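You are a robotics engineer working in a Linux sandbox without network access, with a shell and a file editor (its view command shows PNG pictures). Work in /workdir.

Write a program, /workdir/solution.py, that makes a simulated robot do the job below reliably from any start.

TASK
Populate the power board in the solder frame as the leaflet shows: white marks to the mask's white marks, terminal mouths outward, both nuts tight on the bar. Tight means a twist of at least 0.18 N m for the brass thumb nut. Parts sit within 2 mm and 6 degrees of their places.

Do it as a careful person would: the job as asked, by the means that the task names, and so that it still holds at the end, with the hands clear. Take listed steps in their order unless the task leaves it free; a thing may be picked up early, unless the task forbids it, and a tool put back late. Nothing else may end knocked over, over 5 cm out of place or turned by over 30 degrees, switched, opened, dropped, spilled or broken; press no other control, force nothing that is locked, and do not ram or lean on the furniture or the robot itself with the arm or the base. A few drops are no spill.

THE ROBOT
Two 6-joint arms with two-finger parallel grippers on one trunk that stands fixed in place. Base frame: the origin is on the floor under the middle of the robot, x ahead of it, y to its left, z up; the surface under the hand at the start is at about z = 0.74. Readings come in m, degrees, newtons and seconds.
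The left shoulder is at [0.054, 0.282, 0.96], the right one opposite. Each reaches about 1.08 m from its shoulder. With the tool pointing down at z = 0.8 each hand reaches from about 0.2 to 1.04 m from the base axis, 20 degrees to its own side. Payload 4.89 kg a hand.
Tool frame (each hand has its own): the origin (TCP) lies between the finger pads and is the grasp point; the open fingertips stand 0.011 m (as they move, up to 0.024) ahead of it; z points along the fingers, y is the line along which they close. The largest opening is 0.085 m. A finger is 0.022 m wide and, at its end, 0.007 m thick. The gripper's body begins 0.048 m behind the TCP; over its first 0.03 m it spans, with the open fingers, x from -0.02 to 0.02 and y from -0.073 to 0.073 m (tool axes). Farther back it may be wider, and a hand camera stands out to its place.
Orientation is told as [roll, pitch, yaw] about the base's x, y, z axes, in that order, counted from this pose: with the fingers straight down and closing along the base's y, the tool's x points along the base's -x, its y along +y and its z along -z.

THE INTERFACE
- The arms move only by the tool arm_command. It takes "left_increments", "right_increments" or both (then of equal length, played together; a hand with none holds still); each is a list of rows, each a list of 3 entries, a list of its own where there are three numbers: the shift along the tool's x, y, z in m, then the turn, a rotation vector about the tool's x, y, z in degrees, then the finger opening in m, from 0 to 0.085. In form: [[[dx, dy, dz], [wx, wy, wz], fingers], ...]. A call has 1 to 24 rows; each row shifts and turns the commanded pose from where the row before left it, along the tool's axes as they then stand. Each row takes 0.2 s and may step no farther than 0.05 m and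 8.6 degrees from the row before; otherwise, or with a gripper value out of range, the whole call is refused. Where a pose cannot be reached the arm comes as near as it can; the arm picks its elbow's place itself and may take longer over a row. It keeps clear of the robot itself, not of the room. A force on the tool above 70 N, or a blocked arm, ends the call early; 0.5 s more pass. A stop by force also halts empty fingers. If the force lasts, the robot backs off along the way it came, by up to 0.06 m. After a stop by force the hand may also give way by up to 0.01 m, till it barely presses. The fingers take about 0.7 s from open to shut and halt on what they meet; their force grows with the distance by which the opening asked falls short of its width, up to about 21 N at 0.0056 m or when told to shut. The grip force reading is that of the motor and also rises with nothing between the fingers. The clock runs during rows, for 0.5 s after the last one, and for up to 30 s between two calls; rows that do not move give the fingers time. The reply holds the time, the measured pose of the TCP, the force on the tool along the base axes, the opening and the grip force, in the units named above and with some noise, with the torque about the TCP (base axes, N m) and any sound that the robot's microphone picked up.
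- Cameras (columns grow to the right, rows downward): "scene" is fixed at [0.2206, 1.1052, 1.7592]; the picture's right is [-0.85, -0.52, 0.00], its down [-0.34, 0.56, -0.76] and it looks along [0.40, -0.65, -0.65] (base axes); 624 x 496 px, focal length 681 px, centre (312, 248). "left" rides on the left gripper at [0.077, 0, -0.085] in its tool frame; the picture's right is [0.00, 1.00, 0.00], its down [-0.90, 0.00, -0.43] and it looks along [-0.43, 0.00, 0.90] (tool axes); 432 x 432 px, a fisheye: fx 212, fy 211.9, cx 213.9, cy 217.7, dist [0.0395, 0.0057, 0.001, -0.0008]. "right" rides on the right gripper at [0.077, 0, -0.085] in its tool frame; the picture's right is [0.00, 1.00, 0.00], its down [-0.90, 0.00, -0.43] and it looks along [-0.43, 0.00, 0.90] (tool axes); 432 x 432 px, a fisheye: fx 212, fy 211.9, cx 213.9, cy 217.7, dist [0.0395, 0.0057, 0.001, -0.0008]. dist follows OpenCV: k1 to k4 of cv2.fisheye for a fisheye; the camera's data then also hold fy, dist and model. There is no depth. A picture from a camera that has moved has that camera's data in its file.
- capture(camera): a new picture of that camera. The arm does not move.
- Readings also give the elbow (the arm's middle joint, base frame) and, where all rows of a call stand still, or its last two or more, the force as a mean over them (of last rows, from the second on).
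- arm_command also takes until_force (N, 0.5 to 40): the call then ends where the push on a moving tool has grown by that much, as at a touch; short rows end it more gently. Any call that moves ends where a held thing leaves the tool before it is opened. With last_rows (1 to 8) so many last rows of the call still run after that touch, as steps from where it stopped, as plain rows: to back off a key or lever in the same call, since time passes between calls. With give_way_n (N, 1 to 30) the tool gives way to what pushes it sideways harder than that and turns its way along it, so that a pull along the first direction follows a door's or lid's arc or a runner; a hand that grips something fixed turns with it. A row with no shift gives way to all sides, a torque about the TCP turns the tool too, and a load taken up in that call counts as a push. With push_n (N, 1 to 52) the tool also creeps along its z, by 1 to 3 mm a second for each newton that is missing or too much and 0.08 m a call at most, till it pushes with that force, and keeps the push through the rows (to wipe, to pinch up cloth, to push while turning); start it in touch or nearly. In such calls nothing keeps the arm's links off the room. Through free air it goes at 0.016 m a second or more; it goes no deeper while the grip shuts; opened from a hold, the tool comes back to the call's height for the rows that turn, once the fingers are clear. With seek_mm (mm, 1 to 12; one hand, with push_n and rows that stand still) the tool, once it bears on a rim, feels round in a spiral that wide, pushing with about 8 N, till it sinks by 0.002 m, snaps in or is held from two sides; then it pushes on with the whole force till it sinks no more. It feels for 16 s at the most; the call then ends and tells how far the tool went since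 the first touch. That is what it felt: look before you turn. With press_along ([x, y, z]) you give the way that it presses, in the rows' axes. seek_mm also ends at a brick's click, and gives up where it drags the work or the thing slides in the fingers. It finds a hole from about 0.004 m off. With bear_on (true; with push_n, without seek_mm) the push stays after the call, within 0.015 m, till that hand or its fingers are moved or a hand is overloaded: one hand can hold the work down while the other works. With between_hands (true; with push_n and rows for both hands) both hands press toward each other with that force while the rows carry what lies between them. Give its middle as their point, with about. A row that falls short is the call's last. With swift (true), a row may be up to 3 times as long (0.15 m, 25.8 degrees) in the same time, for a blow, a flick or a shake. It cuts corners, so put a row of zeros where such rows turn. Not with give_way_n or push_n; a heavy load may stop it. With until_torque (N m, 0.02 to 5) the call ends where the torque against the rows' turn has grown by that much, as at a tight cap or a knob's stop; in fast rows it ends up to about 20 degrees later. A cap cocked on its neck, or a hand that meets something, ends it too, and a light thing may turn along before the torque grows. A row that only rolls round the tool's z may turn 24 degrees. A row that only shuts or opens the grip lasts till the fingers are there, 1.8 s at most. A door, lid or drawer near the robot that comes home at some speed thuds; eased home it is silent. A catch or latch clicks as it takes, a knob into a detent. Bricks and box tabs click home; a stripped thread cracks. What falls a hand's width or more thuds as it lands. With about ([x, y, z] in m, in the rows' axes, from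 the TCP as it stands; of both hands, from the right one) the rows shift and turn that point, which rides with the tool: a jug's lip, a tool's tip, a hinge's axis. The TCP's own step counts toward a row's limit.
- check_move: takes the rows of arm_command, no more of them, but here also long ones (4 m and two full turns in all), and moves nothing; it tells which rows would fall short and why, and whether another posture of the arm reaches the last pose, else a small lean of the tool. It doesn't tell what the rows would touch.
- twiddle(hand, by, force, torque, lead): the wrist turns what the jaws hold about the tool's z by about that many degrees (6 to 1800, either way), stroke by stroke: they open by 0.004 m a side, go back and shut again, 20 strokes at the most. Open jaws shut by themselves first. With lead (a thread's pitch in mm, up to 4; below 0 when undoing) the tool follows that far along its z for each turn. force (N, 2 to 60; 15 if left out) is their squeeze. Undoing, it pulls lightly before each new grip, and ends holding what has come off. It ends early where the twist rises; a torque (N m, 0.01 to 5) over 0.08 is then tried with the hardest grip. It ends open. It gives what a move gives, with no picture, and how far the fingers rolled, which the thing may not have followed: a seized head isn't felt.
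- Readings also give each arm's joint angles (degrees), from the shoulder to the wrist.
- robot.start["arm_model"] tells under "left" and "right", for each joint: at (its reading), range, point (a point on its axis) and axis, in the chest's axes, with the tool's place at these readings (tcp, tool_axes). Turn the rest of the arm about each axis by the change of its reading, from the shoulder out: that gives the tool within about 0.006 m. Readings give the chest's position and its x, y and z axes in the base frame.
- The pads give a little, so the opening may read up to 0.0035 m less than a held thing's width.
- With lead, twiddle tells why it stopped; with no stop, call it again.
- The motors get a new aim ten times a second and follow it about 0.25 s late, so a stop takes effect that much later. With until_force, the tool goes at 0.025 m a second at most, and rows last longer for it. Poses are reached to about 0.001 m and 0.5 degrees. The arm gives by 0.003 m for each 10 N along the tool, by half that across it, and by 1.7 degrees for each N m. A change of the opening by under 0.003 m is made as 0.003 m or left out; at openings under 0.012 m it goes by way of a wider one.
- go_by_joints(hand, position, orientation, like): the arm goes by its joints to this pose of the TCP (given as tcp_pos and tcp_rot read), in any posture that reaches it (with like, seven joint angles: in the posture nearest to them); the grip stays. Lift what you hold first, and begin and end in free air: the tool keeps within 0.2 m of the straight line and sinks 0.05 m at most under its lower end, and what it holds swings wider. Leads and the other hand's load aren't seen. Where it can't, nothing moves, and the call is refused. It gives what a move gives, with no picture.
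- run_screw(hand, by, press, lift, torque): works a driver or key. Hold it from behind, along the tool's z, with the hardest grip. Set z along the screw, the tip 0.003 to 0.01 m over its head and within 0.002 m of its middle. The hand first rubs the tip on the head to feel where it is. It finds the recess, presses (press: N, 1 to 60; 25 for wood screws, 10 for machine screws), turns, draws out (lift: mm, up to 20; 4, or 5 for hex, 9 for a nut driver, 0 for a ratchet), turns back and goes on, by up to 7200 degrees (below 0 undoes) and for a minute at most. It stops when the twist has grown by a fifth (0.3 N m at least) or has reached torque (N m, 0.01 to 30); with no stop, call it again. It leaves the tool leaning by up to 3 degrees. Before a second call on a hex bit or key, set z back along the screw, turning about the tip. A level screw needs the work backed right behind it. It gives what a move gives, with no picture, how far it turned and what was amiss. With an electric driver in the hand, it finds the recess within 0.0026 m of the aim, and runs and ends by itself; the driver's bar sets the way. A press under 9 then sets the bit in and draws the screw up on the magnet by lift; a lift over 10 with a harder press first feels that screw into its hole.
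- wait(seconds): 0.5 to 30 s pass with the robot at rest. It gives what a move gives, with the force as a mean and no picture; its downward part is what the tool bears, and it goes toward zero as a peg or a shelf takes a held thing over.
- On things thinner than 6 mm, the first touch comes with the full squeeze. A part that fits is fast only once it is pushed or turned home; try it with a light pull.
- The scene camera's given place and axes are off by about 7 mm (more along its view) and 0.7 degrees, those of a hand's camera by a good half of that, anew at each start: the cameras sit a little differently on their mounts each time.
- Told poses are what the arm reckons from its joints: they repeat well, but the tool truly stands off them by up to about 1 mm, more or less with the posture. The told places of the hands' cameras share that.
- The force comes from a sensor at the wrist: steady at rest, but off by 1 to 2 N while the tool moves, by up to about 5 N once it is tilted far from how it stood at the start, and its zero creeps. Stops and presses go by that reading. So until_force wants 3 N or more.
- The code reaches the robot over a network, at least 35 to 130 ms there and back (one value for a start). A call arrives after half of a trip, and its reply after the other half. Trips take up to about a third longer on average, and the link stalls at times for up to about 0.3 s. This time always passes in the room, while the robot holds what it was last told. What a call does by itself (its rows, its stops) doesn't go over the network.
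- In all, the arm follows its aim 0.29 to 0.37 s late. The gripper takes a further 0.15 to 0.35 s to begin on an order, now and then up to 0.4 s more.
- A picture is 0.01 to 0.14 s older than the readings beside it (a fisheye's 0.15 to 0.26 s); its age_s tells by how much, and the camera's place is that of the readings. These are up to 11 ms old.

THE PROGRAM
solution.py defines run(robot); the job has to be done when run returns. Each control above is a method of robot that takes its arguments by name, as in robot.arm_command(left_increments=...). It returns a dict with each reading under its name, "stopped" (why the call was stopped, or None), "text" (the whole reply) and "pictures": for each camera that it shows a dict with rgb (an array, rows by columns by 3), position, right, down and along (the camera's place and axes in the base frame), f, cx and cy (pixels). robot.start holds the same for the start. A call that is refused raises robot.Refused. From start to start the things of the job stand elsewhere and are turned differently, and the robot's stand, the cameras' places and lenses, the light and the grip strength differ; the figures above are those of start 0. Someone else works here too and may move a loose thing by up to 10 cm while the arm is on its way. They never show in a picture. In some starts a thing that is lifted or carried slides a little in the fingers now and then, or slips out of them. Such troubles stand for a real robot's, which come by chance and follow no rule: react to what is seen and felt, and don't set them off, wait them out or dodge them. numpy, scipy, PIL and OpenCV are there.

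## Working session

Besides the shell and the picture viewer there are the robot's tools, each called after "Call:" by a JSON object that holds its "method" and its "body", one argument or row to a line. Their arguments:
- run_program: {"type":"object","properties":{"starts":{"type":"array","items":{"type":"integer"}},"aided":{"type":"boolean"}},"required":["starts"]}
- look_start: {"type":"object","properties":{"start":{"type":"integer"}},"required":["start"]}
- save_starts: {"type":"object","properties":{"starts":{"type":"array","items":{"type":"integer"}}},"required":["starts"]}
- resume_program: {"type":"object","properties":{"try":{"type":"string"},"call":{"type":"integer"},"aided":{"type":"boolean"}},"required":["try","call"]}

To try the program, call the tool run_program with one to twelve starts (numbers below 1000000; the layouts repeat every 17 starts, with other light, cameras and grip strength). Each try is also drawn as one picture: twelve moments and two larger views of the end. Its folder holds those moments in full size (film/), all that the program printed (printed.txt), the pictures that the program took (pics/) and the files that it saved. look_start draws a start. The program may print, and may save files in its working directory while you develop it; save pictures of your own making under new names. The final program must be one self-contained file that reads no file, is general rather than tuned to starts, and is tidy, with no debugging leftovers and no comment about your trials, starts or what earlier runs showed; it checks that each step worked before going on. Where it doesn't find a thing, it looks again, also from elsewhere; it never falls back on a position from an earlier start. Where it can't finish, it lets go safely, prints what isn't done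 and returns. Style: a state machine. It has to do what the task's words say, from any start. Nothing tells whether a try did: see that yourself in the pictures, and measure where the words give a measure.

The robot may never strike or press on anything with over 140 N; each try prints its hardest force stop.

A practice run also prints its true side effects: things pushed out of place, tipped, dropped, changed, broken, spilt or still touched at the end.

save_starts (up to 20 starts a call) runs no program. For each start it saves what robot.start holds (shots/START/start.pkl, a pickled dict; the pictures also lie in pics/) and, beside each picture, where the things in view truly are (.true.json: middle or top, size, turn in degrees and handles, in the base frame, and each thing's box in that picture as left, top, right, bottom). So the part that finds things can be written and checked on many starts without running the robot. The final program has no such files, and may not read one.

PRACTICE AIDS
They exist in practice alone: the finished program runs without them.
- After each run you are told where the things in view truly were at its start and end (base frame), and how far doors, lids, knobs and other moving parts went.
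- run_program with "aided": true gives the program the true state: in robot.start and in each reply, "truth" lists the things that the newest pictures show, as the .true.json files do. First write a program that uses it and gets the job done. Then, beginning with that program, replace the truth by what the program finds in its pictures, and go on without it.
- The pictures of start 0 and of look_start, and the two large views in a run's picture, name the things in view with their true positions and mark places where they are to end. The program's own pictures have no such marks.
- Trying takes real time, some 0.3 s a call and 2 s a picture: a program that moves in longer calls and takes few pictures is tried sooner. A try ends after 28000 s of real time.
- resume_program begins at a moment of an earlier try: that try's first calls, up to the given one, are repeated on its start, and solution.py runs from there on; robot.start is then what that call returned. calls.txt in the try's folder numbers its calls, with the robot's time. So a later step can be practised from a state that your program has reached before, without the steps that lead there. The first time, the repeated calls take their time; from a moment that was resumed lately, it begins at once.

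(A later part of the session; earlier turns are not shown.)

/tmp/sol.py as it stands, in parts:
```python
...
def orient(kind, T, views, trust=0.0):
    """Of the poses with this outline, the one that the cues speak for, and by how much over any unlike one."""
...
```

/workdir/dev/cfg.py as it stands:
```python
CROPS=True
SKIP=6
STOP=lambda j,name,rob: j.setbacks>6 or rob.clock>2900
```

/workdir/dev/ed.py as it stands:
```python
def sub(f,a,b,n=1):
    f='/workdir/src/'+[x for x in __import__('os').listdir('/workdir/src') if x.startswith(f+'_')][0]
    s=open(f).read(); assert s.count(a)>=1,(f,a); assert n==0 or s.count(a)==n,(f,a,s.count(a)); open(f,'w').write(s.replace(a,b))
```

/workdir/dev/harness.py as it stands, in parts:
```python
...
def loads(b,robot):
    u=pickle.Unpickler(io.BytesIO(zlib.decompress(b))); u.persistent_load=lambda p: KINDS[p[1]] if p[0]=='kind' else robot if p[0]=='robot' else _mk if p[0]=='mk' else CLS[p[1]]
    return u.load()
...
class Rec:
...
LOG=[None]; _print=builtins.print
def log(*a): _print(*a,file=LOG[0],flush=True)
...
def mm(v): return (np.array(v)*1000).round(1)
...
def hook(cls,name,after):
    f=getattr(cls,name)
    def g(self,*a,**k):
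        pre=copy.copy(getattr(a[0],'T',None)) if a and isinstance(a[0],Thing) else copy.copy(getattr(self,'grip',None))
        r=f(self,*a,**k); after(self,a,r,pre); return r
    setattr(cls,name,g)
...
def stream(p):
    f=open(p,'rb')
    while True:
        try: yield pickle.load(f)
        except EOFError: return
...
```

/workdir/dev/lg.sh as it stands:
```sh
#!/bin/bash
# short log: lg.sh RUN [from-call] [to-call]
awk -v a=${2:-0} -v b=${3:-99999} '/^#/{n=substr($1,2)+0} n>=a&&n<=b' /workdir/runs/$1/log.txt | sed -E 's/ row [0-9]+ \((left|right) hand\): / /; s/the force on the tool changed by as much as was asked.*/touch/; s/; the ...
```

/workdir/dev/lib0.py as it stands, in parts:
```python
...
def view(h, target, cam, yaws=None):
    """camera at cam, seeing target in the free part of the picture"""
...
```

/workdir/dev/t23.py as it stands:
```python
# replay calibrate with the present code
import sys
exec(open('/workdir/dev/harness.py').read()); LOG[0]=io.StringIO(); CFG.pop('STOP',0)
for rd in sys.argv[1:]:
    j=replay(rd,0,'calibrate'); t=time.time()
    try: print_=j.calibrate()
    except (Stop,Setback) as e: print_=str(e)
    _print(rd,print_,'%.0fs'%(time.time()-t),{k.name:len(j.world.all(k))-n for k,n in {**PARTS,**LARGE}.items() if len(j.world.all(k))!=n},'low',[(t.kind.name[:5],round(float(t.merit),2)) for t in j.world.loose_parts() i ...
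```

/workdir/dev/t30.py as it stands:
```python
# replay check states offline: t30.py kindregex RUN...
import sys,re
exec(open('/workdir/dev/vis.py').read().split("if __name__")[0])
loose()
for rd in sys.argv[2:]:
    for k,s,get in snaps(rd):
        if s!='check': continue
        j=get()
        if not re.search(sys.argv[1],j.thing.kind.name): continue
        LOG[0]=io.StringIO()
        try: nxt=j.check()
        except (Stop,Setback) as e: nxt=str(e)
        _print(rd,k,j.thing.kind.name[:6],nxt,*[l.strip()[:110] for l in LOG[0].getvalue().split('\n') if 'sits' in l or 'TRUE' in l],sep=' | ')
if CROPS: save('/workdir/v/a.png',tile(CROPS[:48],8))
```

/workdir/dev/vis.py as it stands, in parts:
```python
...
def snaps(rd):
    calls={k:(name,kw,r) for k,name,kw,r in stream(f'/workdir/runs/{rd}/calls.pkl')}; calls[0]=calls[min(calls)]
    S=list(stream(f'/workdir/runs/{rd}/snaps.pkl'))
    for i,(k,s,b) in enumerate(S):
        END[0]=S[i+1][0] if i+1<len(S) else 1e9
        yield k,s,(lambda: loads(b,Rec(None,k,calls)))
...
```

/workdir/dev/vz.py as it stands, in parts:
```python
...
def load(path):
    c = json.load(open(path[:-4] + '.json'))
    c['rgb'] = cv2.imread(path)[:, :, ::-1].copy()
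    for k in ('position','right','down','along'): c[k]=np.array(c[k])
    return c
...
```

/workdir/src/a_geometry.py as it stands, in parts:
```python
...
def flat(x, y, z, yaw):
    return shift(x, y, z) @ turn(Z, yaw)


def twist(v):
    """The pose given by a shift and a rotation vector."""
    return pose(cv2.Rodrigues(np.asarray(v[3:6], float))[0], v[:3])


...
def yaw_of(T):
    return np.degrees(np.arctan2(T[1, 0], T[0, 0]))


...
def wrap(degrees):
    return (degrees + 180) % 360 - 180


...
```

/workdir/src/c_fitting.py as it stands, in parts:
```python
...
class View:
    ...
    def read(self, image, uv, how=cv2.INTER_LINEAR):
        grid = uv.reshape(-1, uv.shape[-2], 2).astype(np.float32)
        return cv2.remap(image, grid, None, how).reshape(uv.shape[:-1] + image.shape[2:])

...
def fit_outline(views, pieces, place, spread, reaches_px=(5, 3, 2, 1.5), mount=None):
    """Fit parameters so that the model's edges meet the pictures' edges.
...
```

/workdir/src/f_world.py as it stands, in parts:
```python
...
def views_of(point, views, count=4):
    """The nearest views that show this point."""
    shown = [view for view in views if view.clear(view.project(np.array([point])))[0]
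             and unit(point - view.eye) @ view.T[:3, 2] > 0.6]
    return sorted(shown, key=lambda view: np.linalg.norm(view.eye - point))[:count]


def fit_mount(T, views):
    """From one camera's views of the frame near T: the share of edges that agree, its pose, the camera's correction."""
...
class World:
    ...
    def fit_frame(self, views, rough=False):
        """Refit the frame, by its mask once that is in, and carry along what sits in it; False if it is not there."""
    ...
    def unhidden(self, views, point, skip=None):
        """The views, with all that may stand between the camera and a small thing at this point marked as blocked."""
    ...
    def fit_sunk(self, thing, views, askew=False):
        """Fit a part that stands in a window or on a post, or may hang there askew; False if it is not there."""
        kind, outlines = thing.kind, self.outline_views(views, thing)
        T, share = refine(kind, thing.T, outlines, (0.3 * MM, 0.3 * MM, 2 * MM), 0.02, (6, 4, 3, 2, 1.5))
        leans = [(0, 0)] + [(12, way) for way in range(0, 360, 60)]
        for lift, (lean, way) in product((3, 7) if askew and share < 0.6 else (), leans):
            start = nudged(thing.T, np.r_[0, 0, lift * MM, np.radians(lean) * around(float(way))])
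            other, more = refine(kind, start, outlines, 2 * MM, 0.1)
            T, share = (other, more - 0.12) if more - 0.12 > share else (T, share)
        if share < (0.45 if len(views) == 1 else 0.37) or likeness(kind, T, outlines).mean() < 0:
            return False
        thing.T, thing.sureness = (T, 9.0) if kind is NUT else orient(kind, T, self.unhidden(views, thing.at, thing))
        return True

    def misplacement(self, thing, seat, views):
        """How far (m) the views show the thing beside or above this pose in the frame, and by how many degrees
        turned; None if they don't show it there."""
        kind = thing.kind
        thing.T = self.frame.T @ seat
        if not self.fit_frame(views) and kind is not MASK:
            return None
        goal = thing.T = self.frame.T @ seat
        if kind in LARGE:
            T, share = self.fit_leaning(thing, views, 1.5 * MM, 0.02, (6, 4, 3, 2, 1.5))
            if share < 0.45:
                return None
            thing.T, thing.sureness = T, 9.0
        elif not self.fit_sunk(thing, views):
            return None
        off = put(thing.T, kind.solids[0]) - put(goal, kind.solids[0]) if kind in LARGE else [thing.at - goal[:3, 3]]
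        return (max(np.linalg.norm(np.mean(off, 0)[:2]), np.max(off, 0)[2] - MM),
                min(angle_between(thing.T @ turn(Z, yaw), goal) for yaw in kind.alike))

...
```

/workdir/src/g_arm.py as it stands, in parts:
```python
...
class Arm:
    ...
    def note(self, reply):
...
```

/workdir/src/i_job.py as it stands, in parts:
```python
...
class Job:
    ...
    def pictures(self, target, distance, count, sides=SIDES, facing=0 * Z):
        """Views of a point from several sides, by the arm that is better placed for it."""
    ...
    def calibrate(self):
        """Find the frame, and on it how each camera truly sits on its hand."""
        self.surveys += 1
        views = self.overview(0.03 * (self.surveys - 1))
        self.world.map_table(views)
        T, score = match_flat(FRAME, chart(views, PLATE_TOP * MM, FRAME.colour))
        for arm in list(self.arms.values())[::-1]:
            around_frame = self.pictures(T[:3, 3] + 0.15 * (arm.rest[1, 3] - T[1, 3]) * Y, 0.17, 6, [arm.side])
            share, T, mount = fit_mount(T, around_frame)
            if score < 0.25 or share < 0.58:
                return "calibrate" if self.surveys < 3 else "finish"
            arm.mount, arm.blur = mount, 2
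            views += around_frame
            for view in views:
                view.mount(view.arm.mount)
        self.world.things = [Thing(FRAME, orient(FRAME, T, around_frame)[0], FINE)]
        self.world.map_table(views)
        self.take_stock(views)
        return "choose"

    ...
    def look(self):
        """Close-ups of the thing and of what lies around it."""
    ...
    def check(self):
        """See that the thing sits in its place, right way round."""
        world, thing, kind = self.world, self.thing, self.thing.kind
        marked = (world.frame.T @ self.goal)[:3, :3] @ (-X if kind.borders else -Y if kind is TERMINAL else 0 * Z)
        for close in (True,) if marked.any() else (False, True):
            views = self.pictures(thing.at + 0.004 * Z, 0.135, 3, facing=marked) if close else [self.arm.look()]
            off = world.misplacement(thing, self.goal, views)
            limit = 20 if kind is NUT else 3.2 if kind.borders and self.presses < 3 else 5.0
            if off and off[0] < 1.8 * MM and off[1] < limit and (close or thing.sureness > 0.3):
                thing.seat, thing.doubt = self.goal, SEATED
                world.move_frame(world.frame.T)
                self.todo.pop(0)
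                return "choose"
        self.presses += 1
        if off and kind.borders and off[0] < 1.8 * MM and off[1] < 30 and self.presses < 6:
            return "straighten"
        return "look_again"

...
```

View /workdir/v/a.png

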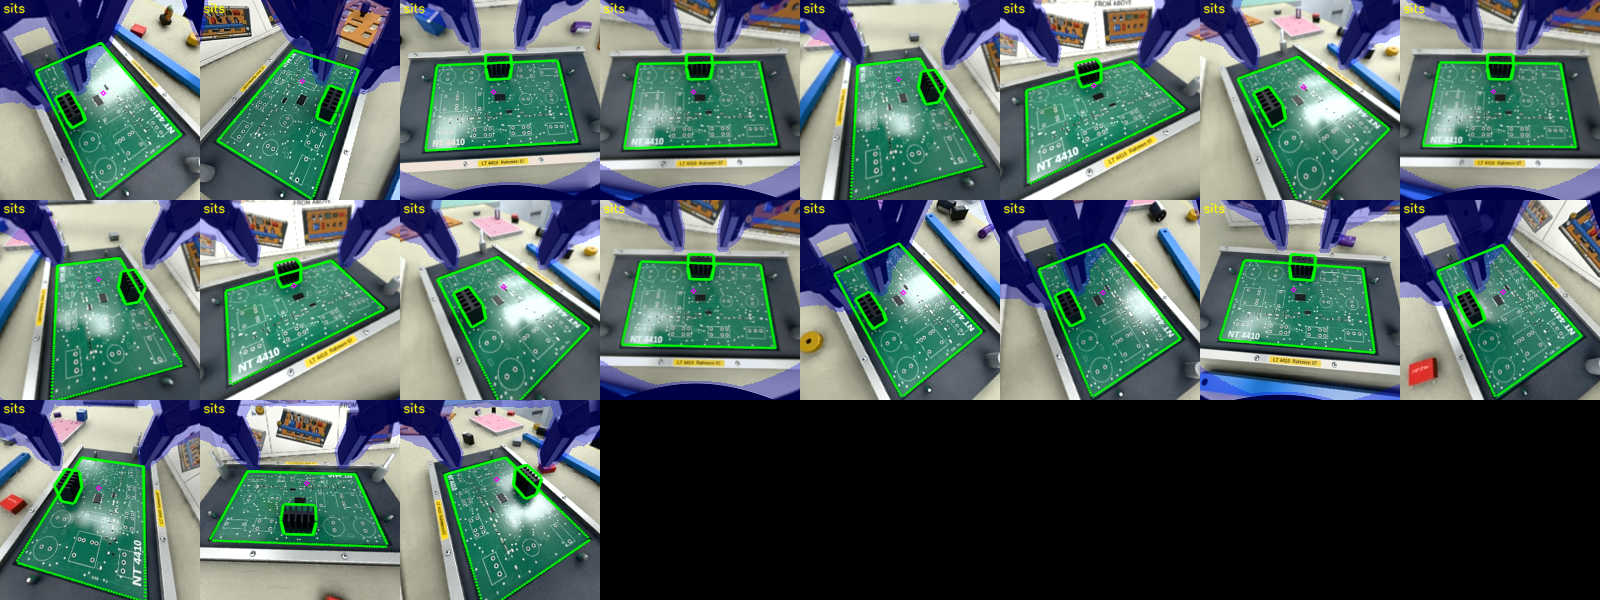

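```bash
cd /workdir; cat >> dev/harness.py <<'E'
hook(World,'fit_leaning',lambda w,a,r,pre: log('    fit_leaning sits',a[0].kind.name,'%.2f'%r[1]))
E
python3 dev/t30.py 'board' 021_start2 021_start6 023_start{4,7,9,11} 2>&1 | cut -c1-250;  python3 dev/t30.py 'mask|bar' 021_start{0,1,2,4,5,6} 023_start{4,7,8,10,11} 2>&1 | cut -c1-250
```

```text
021_start2 | 72 | board | choose | fit_leaning sits board 0.85 | sits 1 1.4mm 0.5deg [-0.5  0.2 -0.2] [-0.1 -1.4 -2. ] s9.00
021_start6 | 70 | board | choose | fit_leaning sits board 0.89 | sits 1 1.5mm 0.7deg [-0.4  0.5 -0.3] [ 0.7 -1.3 -1.8] s9.00
023_start4 | 92 | board | choose | fit_leaning sits board 0.93 | sits 1 1.6mm 0.4deg [0.3 0.2 0.2] [ 1.6 -0.2 -0.6] s9.00
023_start7 | 71 | board | look_again | fit_leaning sits board 0.97 | sits 1 2.2mm 0.7deg [0.3 0.6 0.3] [ 2.1  0.4 -0.5] s9.00 | fit_leaning sits board 0.40 | sits 3 None [0. 0. 0.] [0. 0. 0.] s9.00
023_start7 | 98 | board | look_again | fit_leaning sits board 0.90 | sits 1 2.0mm 0.7deg [ 0.2  0.6 -0. ] [ 2.   0.3 -0.7] s9.00 | fit_leaning sits board 0.44 | sits 3 None [0. 0. 0.] [0. 0. 0.] s9.00
023_start7 | 132 | board | choose | fit_leaning sits board 0.98 | sits 1 1.8mm 0.9deg [ 0.7  0.4 -0.4] [ 1.8 -0.  -0.2] s9.00
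023_start9 | 72 | board | choose | fit_leaning sits board 0.96 | sits 1 1.3mm 0.4deg [ 0.2  0.3 -0.1] [ 0.  -1.3 -2. ] s9.00
023_start11 | 70 | board | choose | fit_leaning sits board 0.96 | sits 1 1.9mm 0.2deg [-0.2 -0.1 -0.1] [-0.3  1.9 -2.6] s9.00 | fit_leaning sits board 0.78 | sits 3 1.5mm 1.0deg [ 0.7  0.6 -0.3] [-1.1  0.3  0.6] s9.00
021_start0 | 123 | mask | choose | fit_leaning sits mask 0.86 | sits 1 0.6mm 0.1deg [ 0. -0. -0.] [ 0.3 -0.5  1. ] s9.00
021_start0 | 727 | bar | choose | fit_leaning sits bar 1.00 | sits 1 2.2mm 0.7deg [ 0.7 -0.   0.1] [ 0.5 -1.1  1.6] s9.00 | fit_leaning sits bar 0.60 | sits 3 1.7mm 0.2deg [ 0.1 -0.2 -0.1] [-0.3  1.6  0.1] s9.00
021_start1 | 95 | mask | choose | fit_leaning sits mask 0.84 | sits 1 0.9mm 0.7deg [ 0.1 -0.7 -0. ] [ 0.4 -0.5  1.1] s9.00
021_start1 | 629 | bar | choose | fit_leaning sits bar 1.00 | sits 1 2.4mm 1.0deg [ 1.   0.1 -0.1] [ 0.5 -1.3  1. ] s9.00 | fit_leaning sits bar 0.86 | sits 3 0.9mm 0.2deg [-0.1 -0.1 -0.1] [-0.1  0.9 -0.3] s9.00
021_start1 | 655 | bar | choose | fit_leaning sits bar 1.00 | sits 1 2.1mm 0.8deg [0.8 0.1 0. ] [ 0.4 -1.3  1.2] s9.00 | fit_leaning sits bar 0.91 | sits 3 0.5mm 0.2deg [-0.1 -0.1 -0. ] [-0.2  0.4 -0.4] s9.00
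021_start1 | 682 | bar | choose | fit_leaning sits bar 1.00 | sits 1 2.3mm 0.8deg [ 0.8  0.1 -0.1] [ 0.1 -1.2  1.3] s9.00 | fit_leaning sits bar 0.88 | sits 3 0.7mm 0.1deg [-0.1 -0.  -0. ] [-0.7  0.1 -0.2] s9.00
021_start2 | 100 | mask | choose | fit_leaning sits mask 0.79 | sits 1 1.3mm 0.4deg [-0.3 -0.  -0. ] [ 0.  -0.3  1.5] s9.00
021_start4 | 94 | mask | end | fit_leaning sits mask 0.74 | sits 1 2.0mm 0.6deg [-0.3 -0.6 -0.1] [ 0.4 -0.2  1.7] s9.00
021_start5 | 93 | mask | choose | fit_leaning sits mask 0.80 | sits 1 1.5mm 0.7deg [-0.2 -0.7 -0.1] [ 0.2 -0.3  1.5] s9.00
021_start5 | 637 | bar | choose | fit_leaning sits bar 1.00 | sits 1 1.1mm 0.6deg [ 0.5 -0.1  0.2] [ 0.3 -0.9  0.8] s9.00
021_start6 | 123 | mask | choose | fit_leaning sits mask 0.71 | sits 1 1.2mm 0.6deg [-0.2 -0.5 -0.2] [ 0.1 -0.4  1.1] s9.00
021_start6 | 736 | bar | choose | fit_leaning sits bar 1.00 | sits 1 0.9mm 0.3deg [0.1 0.  0.2] [ 0.4 -0.8  0.9] s9.00
023_start4 | 115 | mask | choose | fit_leaning sits mask 0.76 | sits 1 2.1mm 0.7deg [-0.3 -0.6 -0.2] [ 0.  -0.4  1.8] s9.00 | fit_leaning sits mask 0.68 | sits 3 1.1mm 0.3deg [ 0.1 -0.3 -0. ] [-0.3 -0.6  1.6] s9.00
023_start7 | 153 | mask | choose | fit_leaning sits mask 0.89 | sits 1 0.3mm 0.2deg [-0.1 -0.1  0.1] [0.2 0.  1. ] s9.00
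023_start8 | 96 | mask | choose | fit_leaning sits mask 0.87 | sits 1 1.1mm 0.4deg [-0.1  0.3 -0.2] [0.1 0.5 1.4] s9.00
023_start8 | 670 | bar | choose | fit_leaning sits bar 1.00 | sits 1 1.9mm 0.3deg [0.2 0.  0.1] [0.6 0.3 2.3] s9.00 | fit_leaning sits bar 0.73 | sits 3 1.0mm 0.7deg [-0.7  0.  -0.1] [-0.2  0.9  0.1] s9.00
023_start10 | 139 | mask | choose | fit_leaning sits mask 0.85 | sits 1 0.5mm 0.3deg [-0.1 -0.2 -0.1] [-0.1  0.3  1.1] s9.00
023_start10 | 700 | bar | choose | fit_leaning sits bar 1.00 | sits 1 2.6mm 0.9deg [ 0.9 -0.   0.1] [ 0.4 -1.2  1.5] s9.00 | fit_leaning sits bar 0.86 | sits 3 0.4mm 0.1deg [ 0.1  0.1 -0. ] [-0.3  0.4 -0.6] s9.00
023_start11 | 119 | mask | choose | fit_leaning sits mask 0.70 | sits 1 1.6mm 0.4deg [-0.3  0.2 -0. ] [-0.5 -0.4  1.6] s9.00
023_start11 | 846 | bar | choose | fit_leaning sits bar 1.00 | sits 1 1.9mm 0.8deg [ 0.8 -0.1  0.1] [-0.6 -1.   1.1] s9.00 | fit_leaning sits bar 0.70 | sits 3 1.1mm 0.5deg [-0.1 -0.1  0.4] [ 0.1  1.1 -1.2] s9.00
```

```bash
cd /workdir; sh dev/lg.sh 023_start7 0 100 | grep -v identify | cut -c1-200 | head -60; grep -h mounts runs/02[1-5]*/log.txt | cut -c1-200
```

```text
#0 t0 CALIBRATE board
 fit_large foam 4 0.53 [-1.5 -1.5 0.7] yaw 0.57
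 fit_large foam 3 0.71 [-2.4 1.9 1.1] yaw 0.92
 fit_large bar 4 0.87 [0.9 2.5 -0.4] yaw -0.75
 fit_large mask 4 0.44 [0. 0. 0.] yaw 0.00
 fit_large mask 4 0.75 [0.6 0.7 0.9] yaw 1.53
 fit_large board 4 0.56 [-0. 1.3 -0.7] yaw -0.67
 fit_large board 4 0.46 [0. 0. 0.] yaw 0.00
 mounts (array([-1.7, -0.9, 3.6, -0.2, 0.7, -0.2]), array([0.025, -0.166], dtype=float32)) (array([6.3, -1.7, 6.2, -0. , 0.2, -0.3]), array(
 frame@[872. 60. 740.] z[0. 0. 1.] x[0.08 -1. 0.] m1.00 s0.0 
 foam@[720. 340. 741.] z[0. -0. 1.] x[-0.01 1. 0.] m1.00 s0.0 
 foam@[723. -229. 741.] z[0. 0. 1.] x[0.04 1. -0.] m1.00 s0.0 
 bar@[738. 84. 744.] z[-0. 0. 1.] x[0.12 0.99 -0.] m1.00 s0.0 
 mask@[930. -362. 741.] z[0. -0. 1.] x[-0.96 -0.28 0.] m1.00 s0.0 
 board@[925. 434. 739.] z[-0.01 0. 1.] x[-0.62 0.78 -0.01] m1.00 s0.0
#51 t89 LOOK board
 fit_large board 3 0.78 [0.5 -0.7 1.5] yaw 0.20
 plan left tilt 10 w [34.] merit [1.48] spot None
#57 t131 PICK board
 confirm True [-0.2 -0. 0.2]
 feel short 0.0
 shut True gap 34.0 width 34.0 F [0.3 -0.1 -0.1]
 fit_grip left 1 share 0.81 move [-0.1 0.1 -0.2] [-0.1 -0. 0.] gap 34.0
#64 t154 PUT_IN board
 fit_grip left 1 share 0.79 move [0.8 -0.5 -0.4] [-0.5 -0.5 -0.2] gap 34.0
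 feel short 6.4
 feel short 2.9 8.0
 seat True off [-0.7 -0.3 1.4] F [-4.8 -2. 4.] tilt 9
#71 t170 CHECK board
 fit_large frame 1 0.89 [-0.5 -0.2 0.1] yaw -0.01
 sits 1 2.1mm 0.5deg [0.2 0.4 0.2] [2.1 0.4 -0.4] s9.00
 fit_large frame 3 0.78 [-0.1 -0. 0.5] yaw 0.02
 sits 3 None [0. 0. 0.] [0. 0. 0.] s9.00
#78 t183 LOOK board
 fit_large board 3 0.55 [0.7 1.6 1.1] yaw -1.16
 plan left tilt 10 w [34.] merit [1.48] spot None
#84 t194 PICK board
 confirm True [-0.1 0.1 -0.1]
 feel short 0.4
 shut True gap 34.3 width 34.0 F [-0.8 -0.3 0.4]
 fit_grip left 1 share 0.79 move [-0.1 -1.8 1.8] [0.4 -1.4 -1.4] gap 34.3
#91 t214 PUT_IN board
 fit_grip left 1 share 0.79 move [0.1 0. -0.] [0. -0. 0.] gap 34.0
 feel short 4.2
 feel short 2.2 8.0
 seat True off [0.3 0.2 0.8] F [0. -2.6 2.] tilt 9
#98 t225 CHECK board
 fit_large frame 1 0.88 [0.4 0.3 0.1] yaw -0.02
 sits 1 2.0mm 0.5deg [-0. 0.5 -0.1] [1.9 0.4 -0.7] s9.00
 fit_large frame 3 0.82 [-0.3 -0.2 0.2] yaw 0.04
 sits 3 None [0. 0. 0.] [0. 0. 0.] s9.00
    mounts (array([ 1.1, -5.2, -0.9, -0. , -0.8,  0. ]), array([ 0.007, -0.114], dtype=float32)) (array([-1. , -0.6,  5.2, -0.3, -0.5, -0. ]), array([ 0.002, -0.121], dtype=float32)) leaflet [1057.   
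    mounts (array([ 1.9,  2.5, -7.1,  0.1, -0.3,  0.5]), array([-0.036, -0.074], dtype=float32)) (array([ 2.8, -1.7, -3.4, -0.2, -0.2,  0.1]), array([-0.046, -0.093], dtype=float32)) leaflet [1045.  1
    mounts (array([ 1.4,  7.6,  2.8,  0.1, -0.1, -0.3]), array([ 0.045, -0.144], dtype=float32)) (array([ 4.2,  3.8, -2. ,  0.1,  0.5,  0. ]), array([ 0.017, -0.149], dtype=float32)) leaflet [1037.  1
    mounts (array([ 3.3, -1. ,  3.2, -0.1, -0.2,  0.8]), array([-0.062, -0.068], dtype=float32)) (array([ 1.5,  2.2, -1.5, -0.4, -0.2,  0. ]), array([-0.027, -0.092], dtype=float32)) leaflet [1101.  1
    mounts (array([ 2.7, -4.7, -0.3, -0.4, -0.5, -0. ]), array([-0.018, -0.112], dtype=float32)) (array([ 2.2, -4.4, -6.2, -0.4,  0.3, -0.2]), array([ 0.051, -0.151], dtype=float32)) leaflet [1101.   
    mounts (array([-3.4,  0.2,  0.3, -0.4, -0.2,  0.1]), array([-0.007, -0.119], dtype=float32)) (array([-1.4,  1.1,  3.1, -0.1,  0.5, -0.5]), array([-0.042, -0.075], dtype=float32)) leaflet [1037.  1
    mounts (array([-3.7, -6.2, -1.5, -0. ,  0.1, -0.2]), array([-0.014, -0.095], dtype=float32)) (array([ 4.5, -2.3,  0.7,  0. , -0. , -0.1]), array([-0.033, -0.093], dtype=float32)) leaflet [1073.   
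    mounts (array([ 2.5, -0.8, -2.3, -0.5,  0. ,  0.7]), array([-0.011, -0.101], dtype=float32)) (array([-3.2,  1.9,  0.8, -0.1, -0.5,  0.1]), array([ 0.025, -0.123], dtype=float32)) leaflet [1037.  1
    mounts (array([ 2.8, -0.5,  2.6, -0.1,  0. ,  0.5]), array([-0.062, -0.068], dtype=float32)) (array([ 0.8,  2.5, -1. , -0.4,  0. , -0.1]), array([-0.027, -0.092], dtype=float32)) leaflet [1101.  2
    mounts (array([-1.7, -0.9,  3.6, -0.2,  0.7, -0.2]), array([ 0.025, -0.166], dtype=float32)) (array([ 6.3, -1.7,  6.2, -0. ,  0.2, -0.3]), array([-0.025, -0.129], dtype=float32)) leaflet [1017.   
    mounts (array([ 4.8,  6.7, -0.3, -0.1, -0.5,  0.4]), array([ 0.003, -0.113], dtype=float32)) (array([-0.2,  2.5, -1.4, -0.2, -0.1, -0.2]), array([ 0.003, -0.091], dtype=float32)) leaflet [1025.   
    mounts (array([-0.8,  0.6, -2.1, -0.1, -0.5,  0.3]), array([-0.003, -0.11 ], dtype=float32)) (array([3.2, 4.9, 0.8, 0.5, 0.2, 0. ]), array([ 0.014, -0.122], dtype=float32)) leaflet [1009.  113.  7
    mounts (array([ 1.3, -1.5, -2.3, -0.6,  0.5,  0.1]), array([-0.011, -0.101], dtype=float32)) (array([-2.8,  2.2,  0.8, -0.1, -0.6, -0.1]), array([ 0.025, -0.123], dtype=float32)) leaflet [1037.  1
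    mounts (array([ 5.4,  1.1,  4.5, -0.3, -0.1, -0.1]), array([ 0.063, -0.142], dtype=float32)) (array([-0.6, -0.3,  5.1, -0.2, -0.4,  0.2]), array([ 0.012, -0.133], dtype=float32)) leaflet [1041.  -
    mounts (array([ 3.7, -0.4,  2.7, -0.1, -0.4,  0.9]), array([-0.062, -0.068], dtype=float32)) (array([ 0.8,  2.2, -1. , -0.4,  0. , -0.1]), array([-0.027, -0.092], dtype=float32)) leaflet [1101.  1
    mounts (array([-0.2, -1. ,  3.3, -0.2,  0. ,  0.7]), array([ 0.025, -0.166], dtype=float32)) (array([ 6.9, -1.7,  6.1,  0. ,  0. , -0.2]), array([-0.025, -0.129], dtype=float32)) leaflet [1017.   
    mounts (array([ 5.6,  1.4,  4.3, -0.2, -0.2,  0.1]), array([ 0.063, -0.142], dtype=float32)) (array([-0.5, -0.2,  4.8, -0.2, -0.4,  0.2]), array([ 0.012, -0.133], dtype=float32)) leaflet [1041.  -
    mounts (array([-0.7, -1.1,  3.7, -0.1,  0.3,  0.3]), array([ 0.025, -0.166], dtype=float32)) (array([ 6.2, -1.5,  5.9,  0. ,  0.3, -0.4]), array([-0.025, -0.129], dtype=float32)) leaflet [1017.   
```

```bash
cd /workdir; python3 - <<'E'
exec(open('/workdir/dev/harness.py').read()); LOG[0]=io.StringIO()
import glob,json
for rd in ['023_start7','024_start7','025_start7','023_start4','024_start4','023_start9','023_start8','023_start10','023_start11','024_start11','024_start16','025_start16']+['021_start%d'%s for s in (0,1,2,4,5,6)]:
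    S=int(rd.split('start')[1]); tr=None
    for f in glob.glob(f'/workdir/shots/{S}/pics/*.true.json'):
        for t in json.load(open(f))['things']:
            if 'frame' in t['name']: tr=t
    for k,s,b in stream(f'/workdir/runs/{rd}/snaps.pkl'):
        if s=='choose':
            j=loads(b,None); F=j.world.frame
            _print(rd,mm(F.at[:2]-tr['centre'][:2]),'%.2f'%wrap(yaw_of(F.T)-tr['yaw'])); break
E
```

```text
023_start7 [ 0.3 -0.6] 0.57
024_start7 [-0.8 -0.4] -0.54
025_start7 [-0.4 -0.6] -0.11
023_start4 [-0.5 -0.4] -0.46
024_start4 [-1.  -0.5] -0.97
023_start9 [-0.4 -0.3] -0.92
023_start8 [-0.7  0.5] -0.80
023_start10 [-0.6  0.7] -0.11
023_start11 [-0.9 -0.2] -1.00
024_start11 [-0.3 -0.3] -0.23
024_start16 [-1.  -0.3] -0.30
025_start16 [-1.3 -0.3] -0.49
021_start0 [-0.7  0.5] -1.14
021_start1 [-0.1  0.4] -0.20
021_start2 [-0.4  0.6] -0.15
021_start4 [-0.9 -0.4] -0.77
021_start5 [-0.  -0.8] -0.26
021_start6 [ 0.3 -0.4] 0.11
```

```bash
cd /workdir; cat > dev/t31.py <<'E'
# calibration variants offline
import sys
exec(open('/workdir/dev/harness.py').read()); LOG[0]=io.StringIO()
import glob,json
def truthF(S):
    for f in glob.glob(f'/workdir/shots/{S%17}/pics/*.true.json'):
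        for t in json.load(open(f))['things']:
            if 'frame' in t['name']: return t
def load(rd):
    calls={k:(name,kw,r) for k,name,kw,r in stream(f'/workdir/runs/{rd}/calls.pkl') if k<140}; calls[0]=calls[min(calls)]
    rob=Rec(None,0,calls); j=Job(rob); views=[]
    end=[k for k,s,b in stream(f'/workdir/runs/{rd}/snaps.pkl') if s=='choose'][0]
    while rob.n<end:
        name,kw,r=calls[rob.n+1]
        if name=='capture': views.append(j.arms[kw['camera']].look()); continue
        rob.n+=1
        for s in j.arms:
            if s+'_increments' in kw: j.arms[s].note(r)
    return j,views
if __name__=='__main__':
  for rd in sys.argv[1:]:
    tr=truthF(int(rd.split('start')[1])); j,views=load(rd)
    T0=flat(*tr['centre'][:2],TABLE,tr['yaw']); out=[]
    for side in SIDES:
        mine=[v for v in views[-24:] if v.arm.side==side]; near=mine[6:]; far=views_of(T0[:3,3],mine[:6],6)
        for vs in (near,near+far):
            x,share=fit_outline(vs,FRAME.edges,lambda x,k:T0@twist(x),[0.005,0.005,0.0002,0.001,0.001,0.03]+[0.004]*3+[0.01]*3,(12,8,5,3,2,1.5),lambda x:twist(x[6:]))
            out.append('%d %.2f (%4.1f %4.1f %5.2f)'%(len(vs),share,x[0]*1000,x[1]*1000,np.degrees(x[5])))
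    _print(rd,*out,sep=' | ')
E
python3 dev/t31.py 023_start{4,7,8,9,10,11} 024_start{4,7,11,16} 025_start7 021_start{0,1,2,5,6}
```

```text
023_start4 | 6 0.91 ( 0.4 -0.5 -0.46) | 8 0.90 ( 0.5 -0.2 -0.12) | 6 0.74 (-0.1 -0.3  0.13) | 8 0.76 (-0.1 -0.0 -0.07)
023_start7 | 6 0.83 ( 0.6  0.3  0.57) | 8 0.80 ( 0.6 -0.4 -0.05) | 6 0.87 ( 0.4 -0.1  0.02) | 8 0.88 ( 0.4  0.1 -0.10)
023_start8 | 6 0.92 (-0.5 -0.7 -0.81) | 8 0.92 (-0.5  0.3  0.04) | 6 0.93 ( 0.0 -0.3  0.39) | 9 0.91 ( 0.1  0.2  0.06)
023_start9 | 6 0.91 ( 0.2 -0.5 -0.91) | 9 0.87 ( 0.4  0.1 -0.32) | 6 0.83 (-1.1  0.4 -0.32) | 8 0.82 (-0.9  0.5 -0.42)
023_start10 | 6 0.78 (-0.7 -0.6 -0.09) | 9 0.79 (-0.8 -0.8 -0.20) | 6 0.80 (-0.4  0.1 -0.14) | 8 0.80 (-0.3  0.3 -0.29)
023_start11 | 6 0.88 (-0.3  0.9 -0.98) | 10 0.87 (-0.2  0.5 -0.52) | 6 0.76 (-0.5 -0.1 -0.63) | 7 0.78 (-0.4  0.1 -0.48)
024_start4 | 6 0.89 ( 0.5 -1.0 -0.98) | 8 0.89 ( 0.6 -0.3 -0.18) | 6 0.74 ( 0.0 -0.3  0.09) | 8 0.75 ( 0.0 -0.2  0.00)
024_start7 | 6 0.84 ( 0.4 -0.8 -0.54) | 8 0.82 ( 0.4 -0.2  0.01) | 6 0.84 ( 0.4  0.1 -0.12) | 8 0.86 ( 0.4  0.1 -0.07)
024_start11 | 6 0.91 (-0.3  0.3 -0.21) | 10 0.89 (-0.4  0.4 -0.41) | 6 0.75 (-0.3  0.0 -0.54) | 7 0.76 (-0.4  0.2 -0.44)
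024_start16 | 6 0.78 ( 0.3 -1.0 -0.34) | 7 0.77 ( 0.3 -0.1  0.32) | 6 0.89 (-0.3  0.0 -0.09) | 9 0.88 (-0.2 -0.3  0.19)
025_start7 | 6 0.84 ( 0.5 -0.4 -0.10) | 8 0.82 ( 0.5 -0.3 -0.03) | 6 0.89 ( 0.4 -0.2  0.10) | 8 0.89 ( 0.4  0.1 -0.11)
021_start0 | 6 0.89 (-0.5 -0.7 -1.13) | 9 0.88 (-0.4  0.5  0.09) | 6 0.80 ( 0.5  0.1 -0.28) | 8 0.83 ( 0.5 -0.2 -0.02)
021_start1 | 6 0.88 (-0.4 -0.1 -0.23) | 9 0.87 (-0.3  0.2  0.17) | 6 0.86 ( 0.0  0.5  0.26) | 7 0.86 ( 0.1  0.5  0.25)
021_start2 | 6 0.90 (-0.5 -0.5 -0.14) | 9 0.88 (-0.5 -0.4 -0.07) | 6 0.84 (-0.2 -0.4 -0.10) | 8 0.86 (-0.2 -0.3 -0.15)
021_start5 | 6 0.86 ( 0.8  0.1 -0.26) | 8 0.87 ( 0.8  0.3 -0.04) | 6 0.78 ( 0.5 -0.1 -0.07) | 9 0.80 ( 0.5 -0.3  0.13)
021_start6 | 6 0.91 (-0.4 -0.2  0.06) | 9 0.90 (-0.5 -0.3  0.26) | 6 0.64 (-0.7  0.8  0.55) | 8 0.64 (-0.9  0.1  0.03)
```

```bash
cd /workdir; cat > /tmp/e1.py <<'E'
exec(open('/workdir/dev/ed.py').read())
sub('i','''            around_frame = self.pictures(T[:3, 3] + 0.15 * (arm.rest[1, 3] - T[1, 3]) * Y, 0.17, 6, [arm.side])
            share, T, mount = fit_mount(T, around_frame)
''','''            far = views_of(T[:3, 3], [view for view in views if view.arm is arm])
            close = self.pictures(T[:3, 3] + 0.15 * (arm.rest[1, 3] - T[1, 3]) * Y, 0.17, 6, [arm.side])
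            share, T, mount = fit_mount(T, close + far)
''')
sub('i','            views += around_frame\n','            views += close\n')
sub('i','orient(FRAME, T, around_frame)','orient(FRAME, T, close)')
sub('i','''            limit = 20 if kind is NUT else 3.2 if kind.borders and self.presses < 3 else 5.0
            if off and off[0] < 1.8 * MM and off[1] < limit and (close or thing.sureness > 0.3):''','''            limit = 20 if kind is NUT else 2.8 if kind.borders and self.presses < 3 else 4.5
            if off and off[0] < (2.6 if kind in LARGE else 1.8) * MM and off[1] < limit \\
                    and (close or thing.sureness > 0.3):''')
sub('f','''            if share < 0.45:
                return None
            thing.T, thing.sureness = T, 9.0''','''            if share < 0.35:
                return None
            thing.T, thing.sureness = T, 9.0''')
E
python3 /tmp/e1.py; grep -n -B6 -A12 "sits 3 None" runs/023_start11/log.txt | cut -c1-170 | head -60; grep -c "sits 3 None" runs/02[1-5]*/log.txt
```

```text
435-    fit_grip left 1 share 0.93 move [-0.2 -0.  -0.1] [ 0.  -0.1 -0. ] off [0. 0. 0.] gap 24.0
436-    fit_large mask 1 0.87 [1.3 0.1 1.3] yaw 0.08
437-    feel short 0.8
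438-    seat True off [-0.  -0.  -0.7] F [-0.6 -0.7  0.9] tilt 15
439-#642 t1354 CHECK terminal
440-    fit_large mask 3 0.49 [0. 0. 0.] yaw 0.00
441:    sits 3 None [0. 0. 0.] [0. 0. 0.] s0.66
442-    TRUE grey terminal block [ 0.1 -0.1 -3.6] yaw-goal 0.8 tilt 0
443-#649 t1373 LOOK_AGAIN terminal
444-#649 t1373 LOOK terminal
445-#657 t1386 PLAN terminal
446-    plan left tilt 16 w [15.] merit [1.01] spot None
447-#657 t1386 PICK terminal
448-    feel short 0.2
449-    shut True gap 15.2 width 15.0 F [-0.5 -0.5  0.5]
450-    fit_grip left 1 share 1.00 move [-0.6  0.1  1.3] [ -0.  -87.9  -0. ] off [0. 0. 0.] gap 15.2
451-#664 t1401 CARRY terminal
452-#664 t1401 PUT_IN terminal
453-    fit_grip left 1 share 1.00 move [-0.1  0.  -0.1] [-0.  -0.1  0. ] off [0. 0. 0.] gap 15.2
runs/021_start0/log.txt:0
runs/021_start1/log.txt:0
runs/021_start2/log.txt:0
runs/021_start4/log.txt:0
runs/021_start5/log.txt:0
runs/021_start6/log.txt:0
runs/023_start10/log.txt:0
runs/023_start11/log.txt:1
runs/023_start4/log.txt:1
runs/023_start7/log.txt:2
runs/023_start8/log.txt:1
runs/023_start9/log.txt:0
runs/024_start11/log.txt:0
runs/024_start16/log.txt:0
runs/024_start4/log.txt:0
runs/024_start7/log.txt:0
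runs/025_start16/log.txt:0
runs/025_start7/log.txt:0
```

```bash
cd /workdir; python3 dev/t30.py 'terminal' 023_start11 2>&1 | cut -c1-250
```

```text
023_start11 | 642 | termin | look_again | sits 3 None [0. 0. 0.] [0. 0. 0.] s0.66 | TRUE grey terminal block [ 0.1 -0.1 -3.6] yaw-goal 0.8 tilt 0
023_start11 | 670 | termin | choose | sits 3 1.4mm 1.9deg [-0.6 -1.8  0. ] [-1.1  0.9  0.7] s0.24 | TRUE grey terminal block [-0.9 -0.2 -3.1] yaw-goal 0.1 tilt 0
023_start11 | 760 | termin | choose | sits 3 0.3mm 1.6deg [ 1.2 -0.1 -1.1] [0.  0.3 0.4] s0.17 | TRUE grey terminal block [-0.1  0.3 -2.9] yaw-goal -0.1 tilt 0
```

```bash
cd /workdir; cat > /tmp/e1.py <<'E'
exec(open('/workdir/dev/ed.py').read())
sub('f','''        if not self.fit_frame(views) and kind is not MASK:
            return None
        goal = thing.T''','''        self.fit_frame(views)
        goal = thing.T''')
E
python3 /tmp/e1.py; python3 dev/t30.py 'terminal' 023_start11 2>&1 | cut -c1-250; timeout 300 python3 dev/t23.py 023_start7 2>&1 | tail -3 | cut -c1-300; cat solution.py; df -h /workdir | tail -1
```

```text
023_start11 | 642 | termin | look_again | sits 3 0.8mm 179.8deg [  -7.5 -127.1 -127. ] [-0.7  0.5 -0.8] s0.01 | TRUE grey terminal block [ 0.1 -0.1 -3.6] yaw-goal 0.8 tilt 0
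023_start11 | 670 | termin | choose | sits 3 1.4mm 1.9deg [-0.6 -1.8  0. ] [-1.1  0.9  0.7] s0.24 | TRUE grey terminal block [-0.9 -0.2 -3.1] yaw-goal 0.1 tilt 0
023_start11 | 760 | termin | choose | sits 3 0.3mm 1.6deg [ 1.2 -0.1 -1.1] [0.  0.3 0.4] s0.17 | TRUE grey terminal block [-0.1  0.3 -2.9] yaw-goal -0.1 tilt 0
023_start7 choose 85s {'purple capacitor': -1, 'relay': 1} low [('relay', 0.94)] identify calls 26
exec(open('/workdir/dev/harness.py').read())
/dev/vda        252G  4.5G   77G   6% /
```

```bash
cd /workdir; sed -i "s/^loose()$/loose(); CFG['SIZE']=int(os.environ.get('SIZE',200))/" dev/t30.py; python3 dev/t30.py 'terminal' 023_start{11,4,8,10} 021_start{0,1,5,6} 2>&1 | cut -c1-190
```

```text
023_start11 | 642 | termin | look_again | sits 3 0.8mm 179.8deg [  -7.5 -127.1 -127. ] [-0.7  0.5 -0.8] s0.01 | TRUE grey terminal block [ 0.1 -0.1 -3.6] yaw-goal 0.8 tilt 0
023_start11 | 670 | termin | choose | sits 3 1.4mm 1.9deg [-0.6 -1.8  0. ] [-1.1  0.9  0.7] s0.24 | TRUE grey terminal block [-0.9 -0.2 -3.1] yaw-goal 0.1 tilt 0
023_start11 | 760 | termin | choose | sits 3 0.3mm 1.6deg [ 1.2 -0.1 -1.1] [0.  0.3 0.4] s0.17 | TRUE grey terminal block [-0.1  0.3 -2.9] yaw-goal -0.1 tilt 0
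023_start8 | 552 | termin | choose | sits 3 0.3mm 1.0deg [-0.3 -0.6 -0.8] [ 0.3 -0.1  0.7] s0.49 | TRUE grey terminal block [ 0.9 -0.9 -1.7] yaw-goal -0.2 tilt 0
023_start8 | 595 | termin | choose | sits 3 0.5mm 0.4deg [ 0.   0.3 -0.3] [ 0.  -0.5 -0.1] s0.85 | TRUE grey terminal block [-0.1 -0.4 -3.4] yaw-goal -0.3 tilt 0
023_start10 | 565 | termin | choose | sits 3 0.3mm 1.2deg [ 0.1 -1.2  0.2] [0.1 0.3 0.3] s0.50 | TRUE grey terminal block [ 0.7 -0.2 -1.8] yaw-goal 0.0 tilt 0
023_start10 | 606 | termin | choose | sits 3 0.6mm 0.7deg [-0.5  0.5 -0.2] [-0.5 -0.3  0.6] s0.66 | TRUE grey terminal block [-0.7 -1.  -2.7] yaw-goal 1.3 tilt 0
021_start0 | 603 | termin | choose | sits 3 0.2mm 1.5deg [-0.2 -0.9 -1.2] [ 0.1 -0.1 -0.2] s0.44
021_start0 | 646 | termin | choose | sits 3 0.6mm 1.1deg [ 0.6  0.1 -1. ] [ 0.1 -0.6 -0.1] s0.34
021_start1 | 480 | termin | choose | sits 3 0.3mm 0.4deg [-0.1  0.3  0.3] [-0.2  0.2  0.1] s0.35
021_start1 | 522 | termin | choose | sits 3 0.3mm 1.3deg [ 0.1 -1.1 -0.6] [-0.1  0.2  0.1] s0.53
021_start5 | 514 | termin | choose | sits 3 0.9mm 1.0deg [-0.3 -0.2 -0.9] [-0.2 -0.8  0.4] s0.52
021_start5 | 556 | termin | choose | sits 3 0.6mm 0.7deg [ 0.7 -0.3 -0.2] [ 0.5 -0.4  0.2] s0.61
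021_start6 | 574 | termin | look_again | sits 3 0.2mm 179.6deg [-33.2 122.6 127. ] [-0.1  0.2  0.4] s0.20
021_start6 | 603 | termin | choose | sits 3 0.4mm 0.3deg [-0.1 -0.1  0.2] [-0.3  0.2 -0.5] s0.27
021_start6 | 647 | termin | choose | sits 3 0.3mm 0.6deg [-0.4 -0.2  0.4] [-0.  -0.3  0. ] s0.51
```

View /workdir/v/a.png

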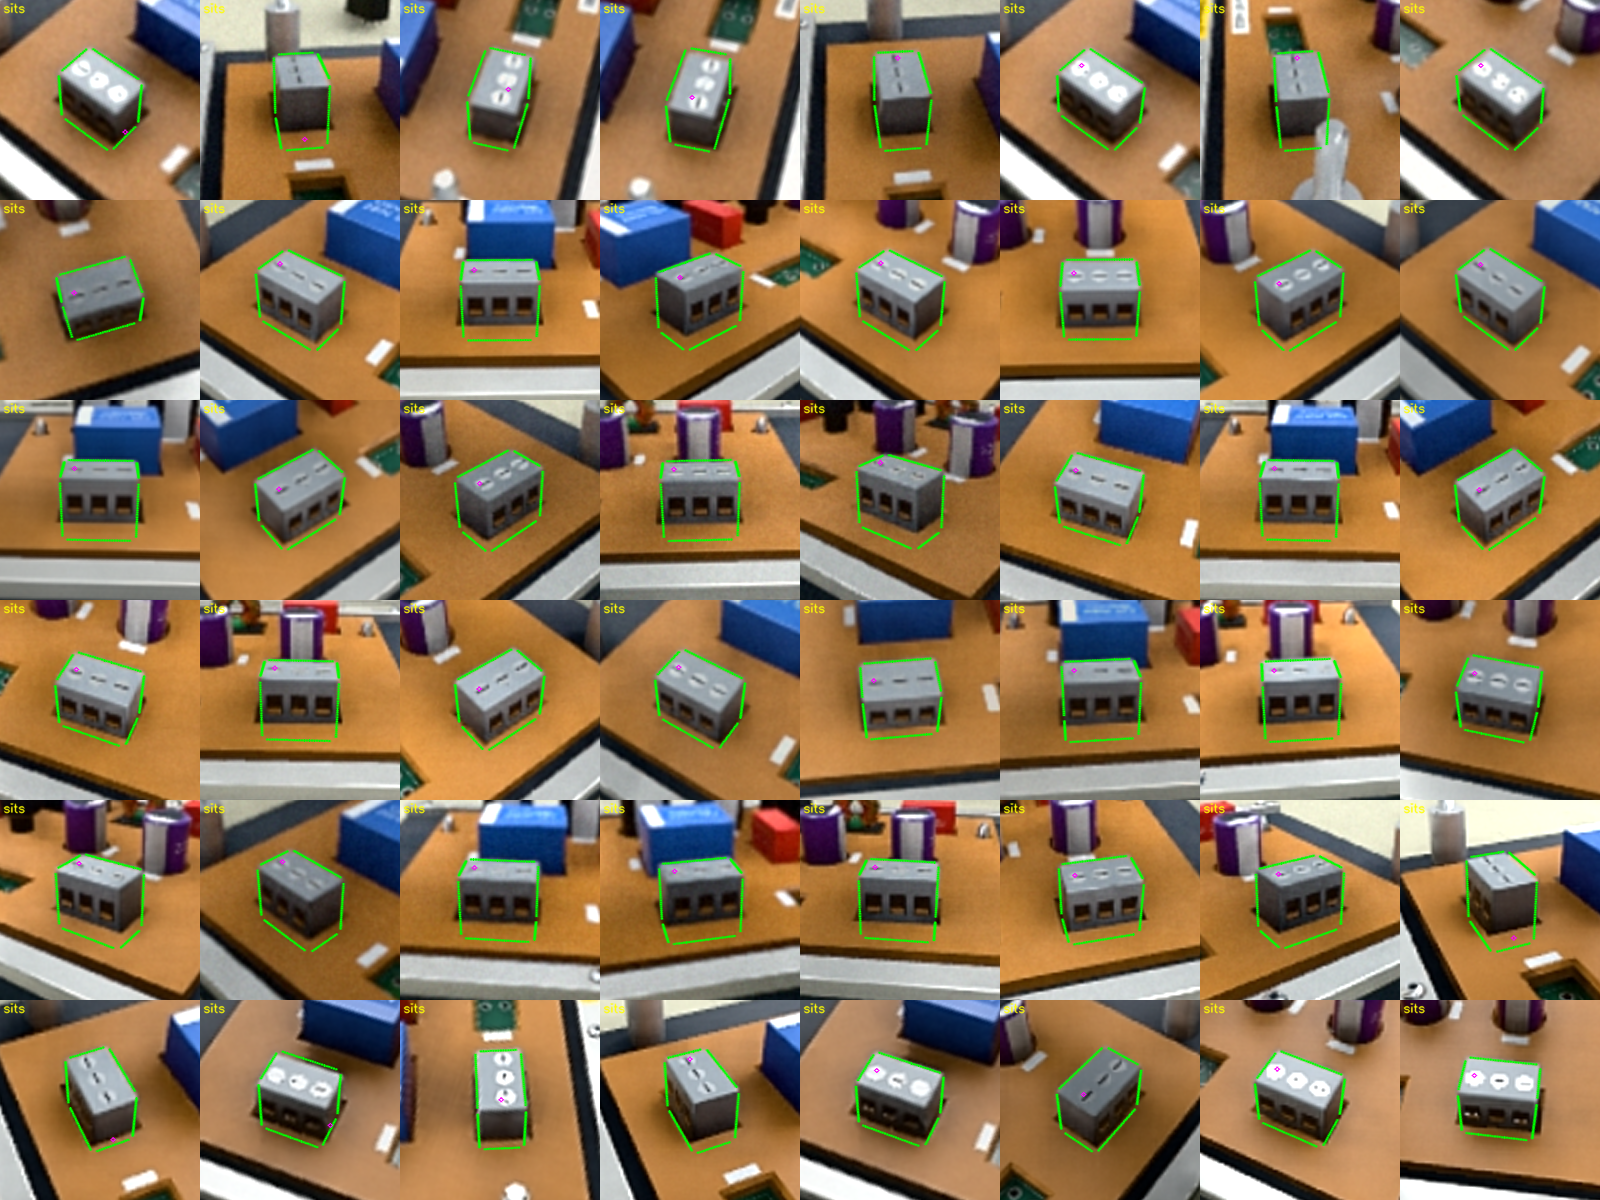

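```bash
cd /workdir; cat > /tmp/e1.py <<'E'
exec(open('/workdir/dev/ed.py').read())
sub('f','''        thing.T, thing.sureness = (T, 9.0) if kind is NUT else orient(kind, T, self.unhidden(views, thing.at, thing))
''','''        views, trust = self.unhidden(views, thing.at, thing), 0.3 * (kind is TERMINAL and not askew)
        thing.T, thing.sureness = (T, 9.0) if kind is NUT else orient(kind, T, views, trust)
''')
E
python3 /tmp/e1.py; python3 dev/t30.py 'terminal' 023_start11 021_start6 2>&1 | cut -c1-190; cat dev/cfg.py
```

```text
023_start11 | 642 | termin | choose | sits 3 0.8mm 0.4deg [ 0.1 -0.1  0.4] [-0.7  0.5 -0.8] s0.29 | TRUE grey terminal block [ 0.1 -0.1 -3.6] yaw-goal 0.8 tilt 0
023_start11 | 670 | termin | choose | sits 3 1.4mm 1.9deg [-0.6 -1.8  0. ] [-1.1  0.9  0.7] s0.54 | TRUE grey terminal block [-0.9 -0.2 -3.1] yaw-goal 0.1 tilt 0
023_start11 | 760 | termin | choose | sits 3 0.3mm 1.6deg [ 1.2 -0.1 -1.1] [0.  0.3 0.4] s0.47 | TRUE grey terminal block [-0.1  0.3 -2.9] yaw-goal -0.1 tilt 0
021_start6 | 574 | termin | choose | sits 3 0.2mm 0.4deg [ 0.  -0.3 -0.3] [-0.1  0.2  0.4] s0.10
021_start6 | 603 | termin | choose | sits 3 0.4mm 0.3deg [-0.1 -0.1  0.2] [-0.3  0.2 -0.5] s0.57
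021_start6 | 647 | termin | choose | sits 3 0.3mm 0.6deg [-0.4 -0.2  0.4] [-0.  -0.3  0. ] s0.81
CROPS=True
SKIP=6
STOP=lambda j,name,rob: j.setbacks>6 or rob.clock>2900
```

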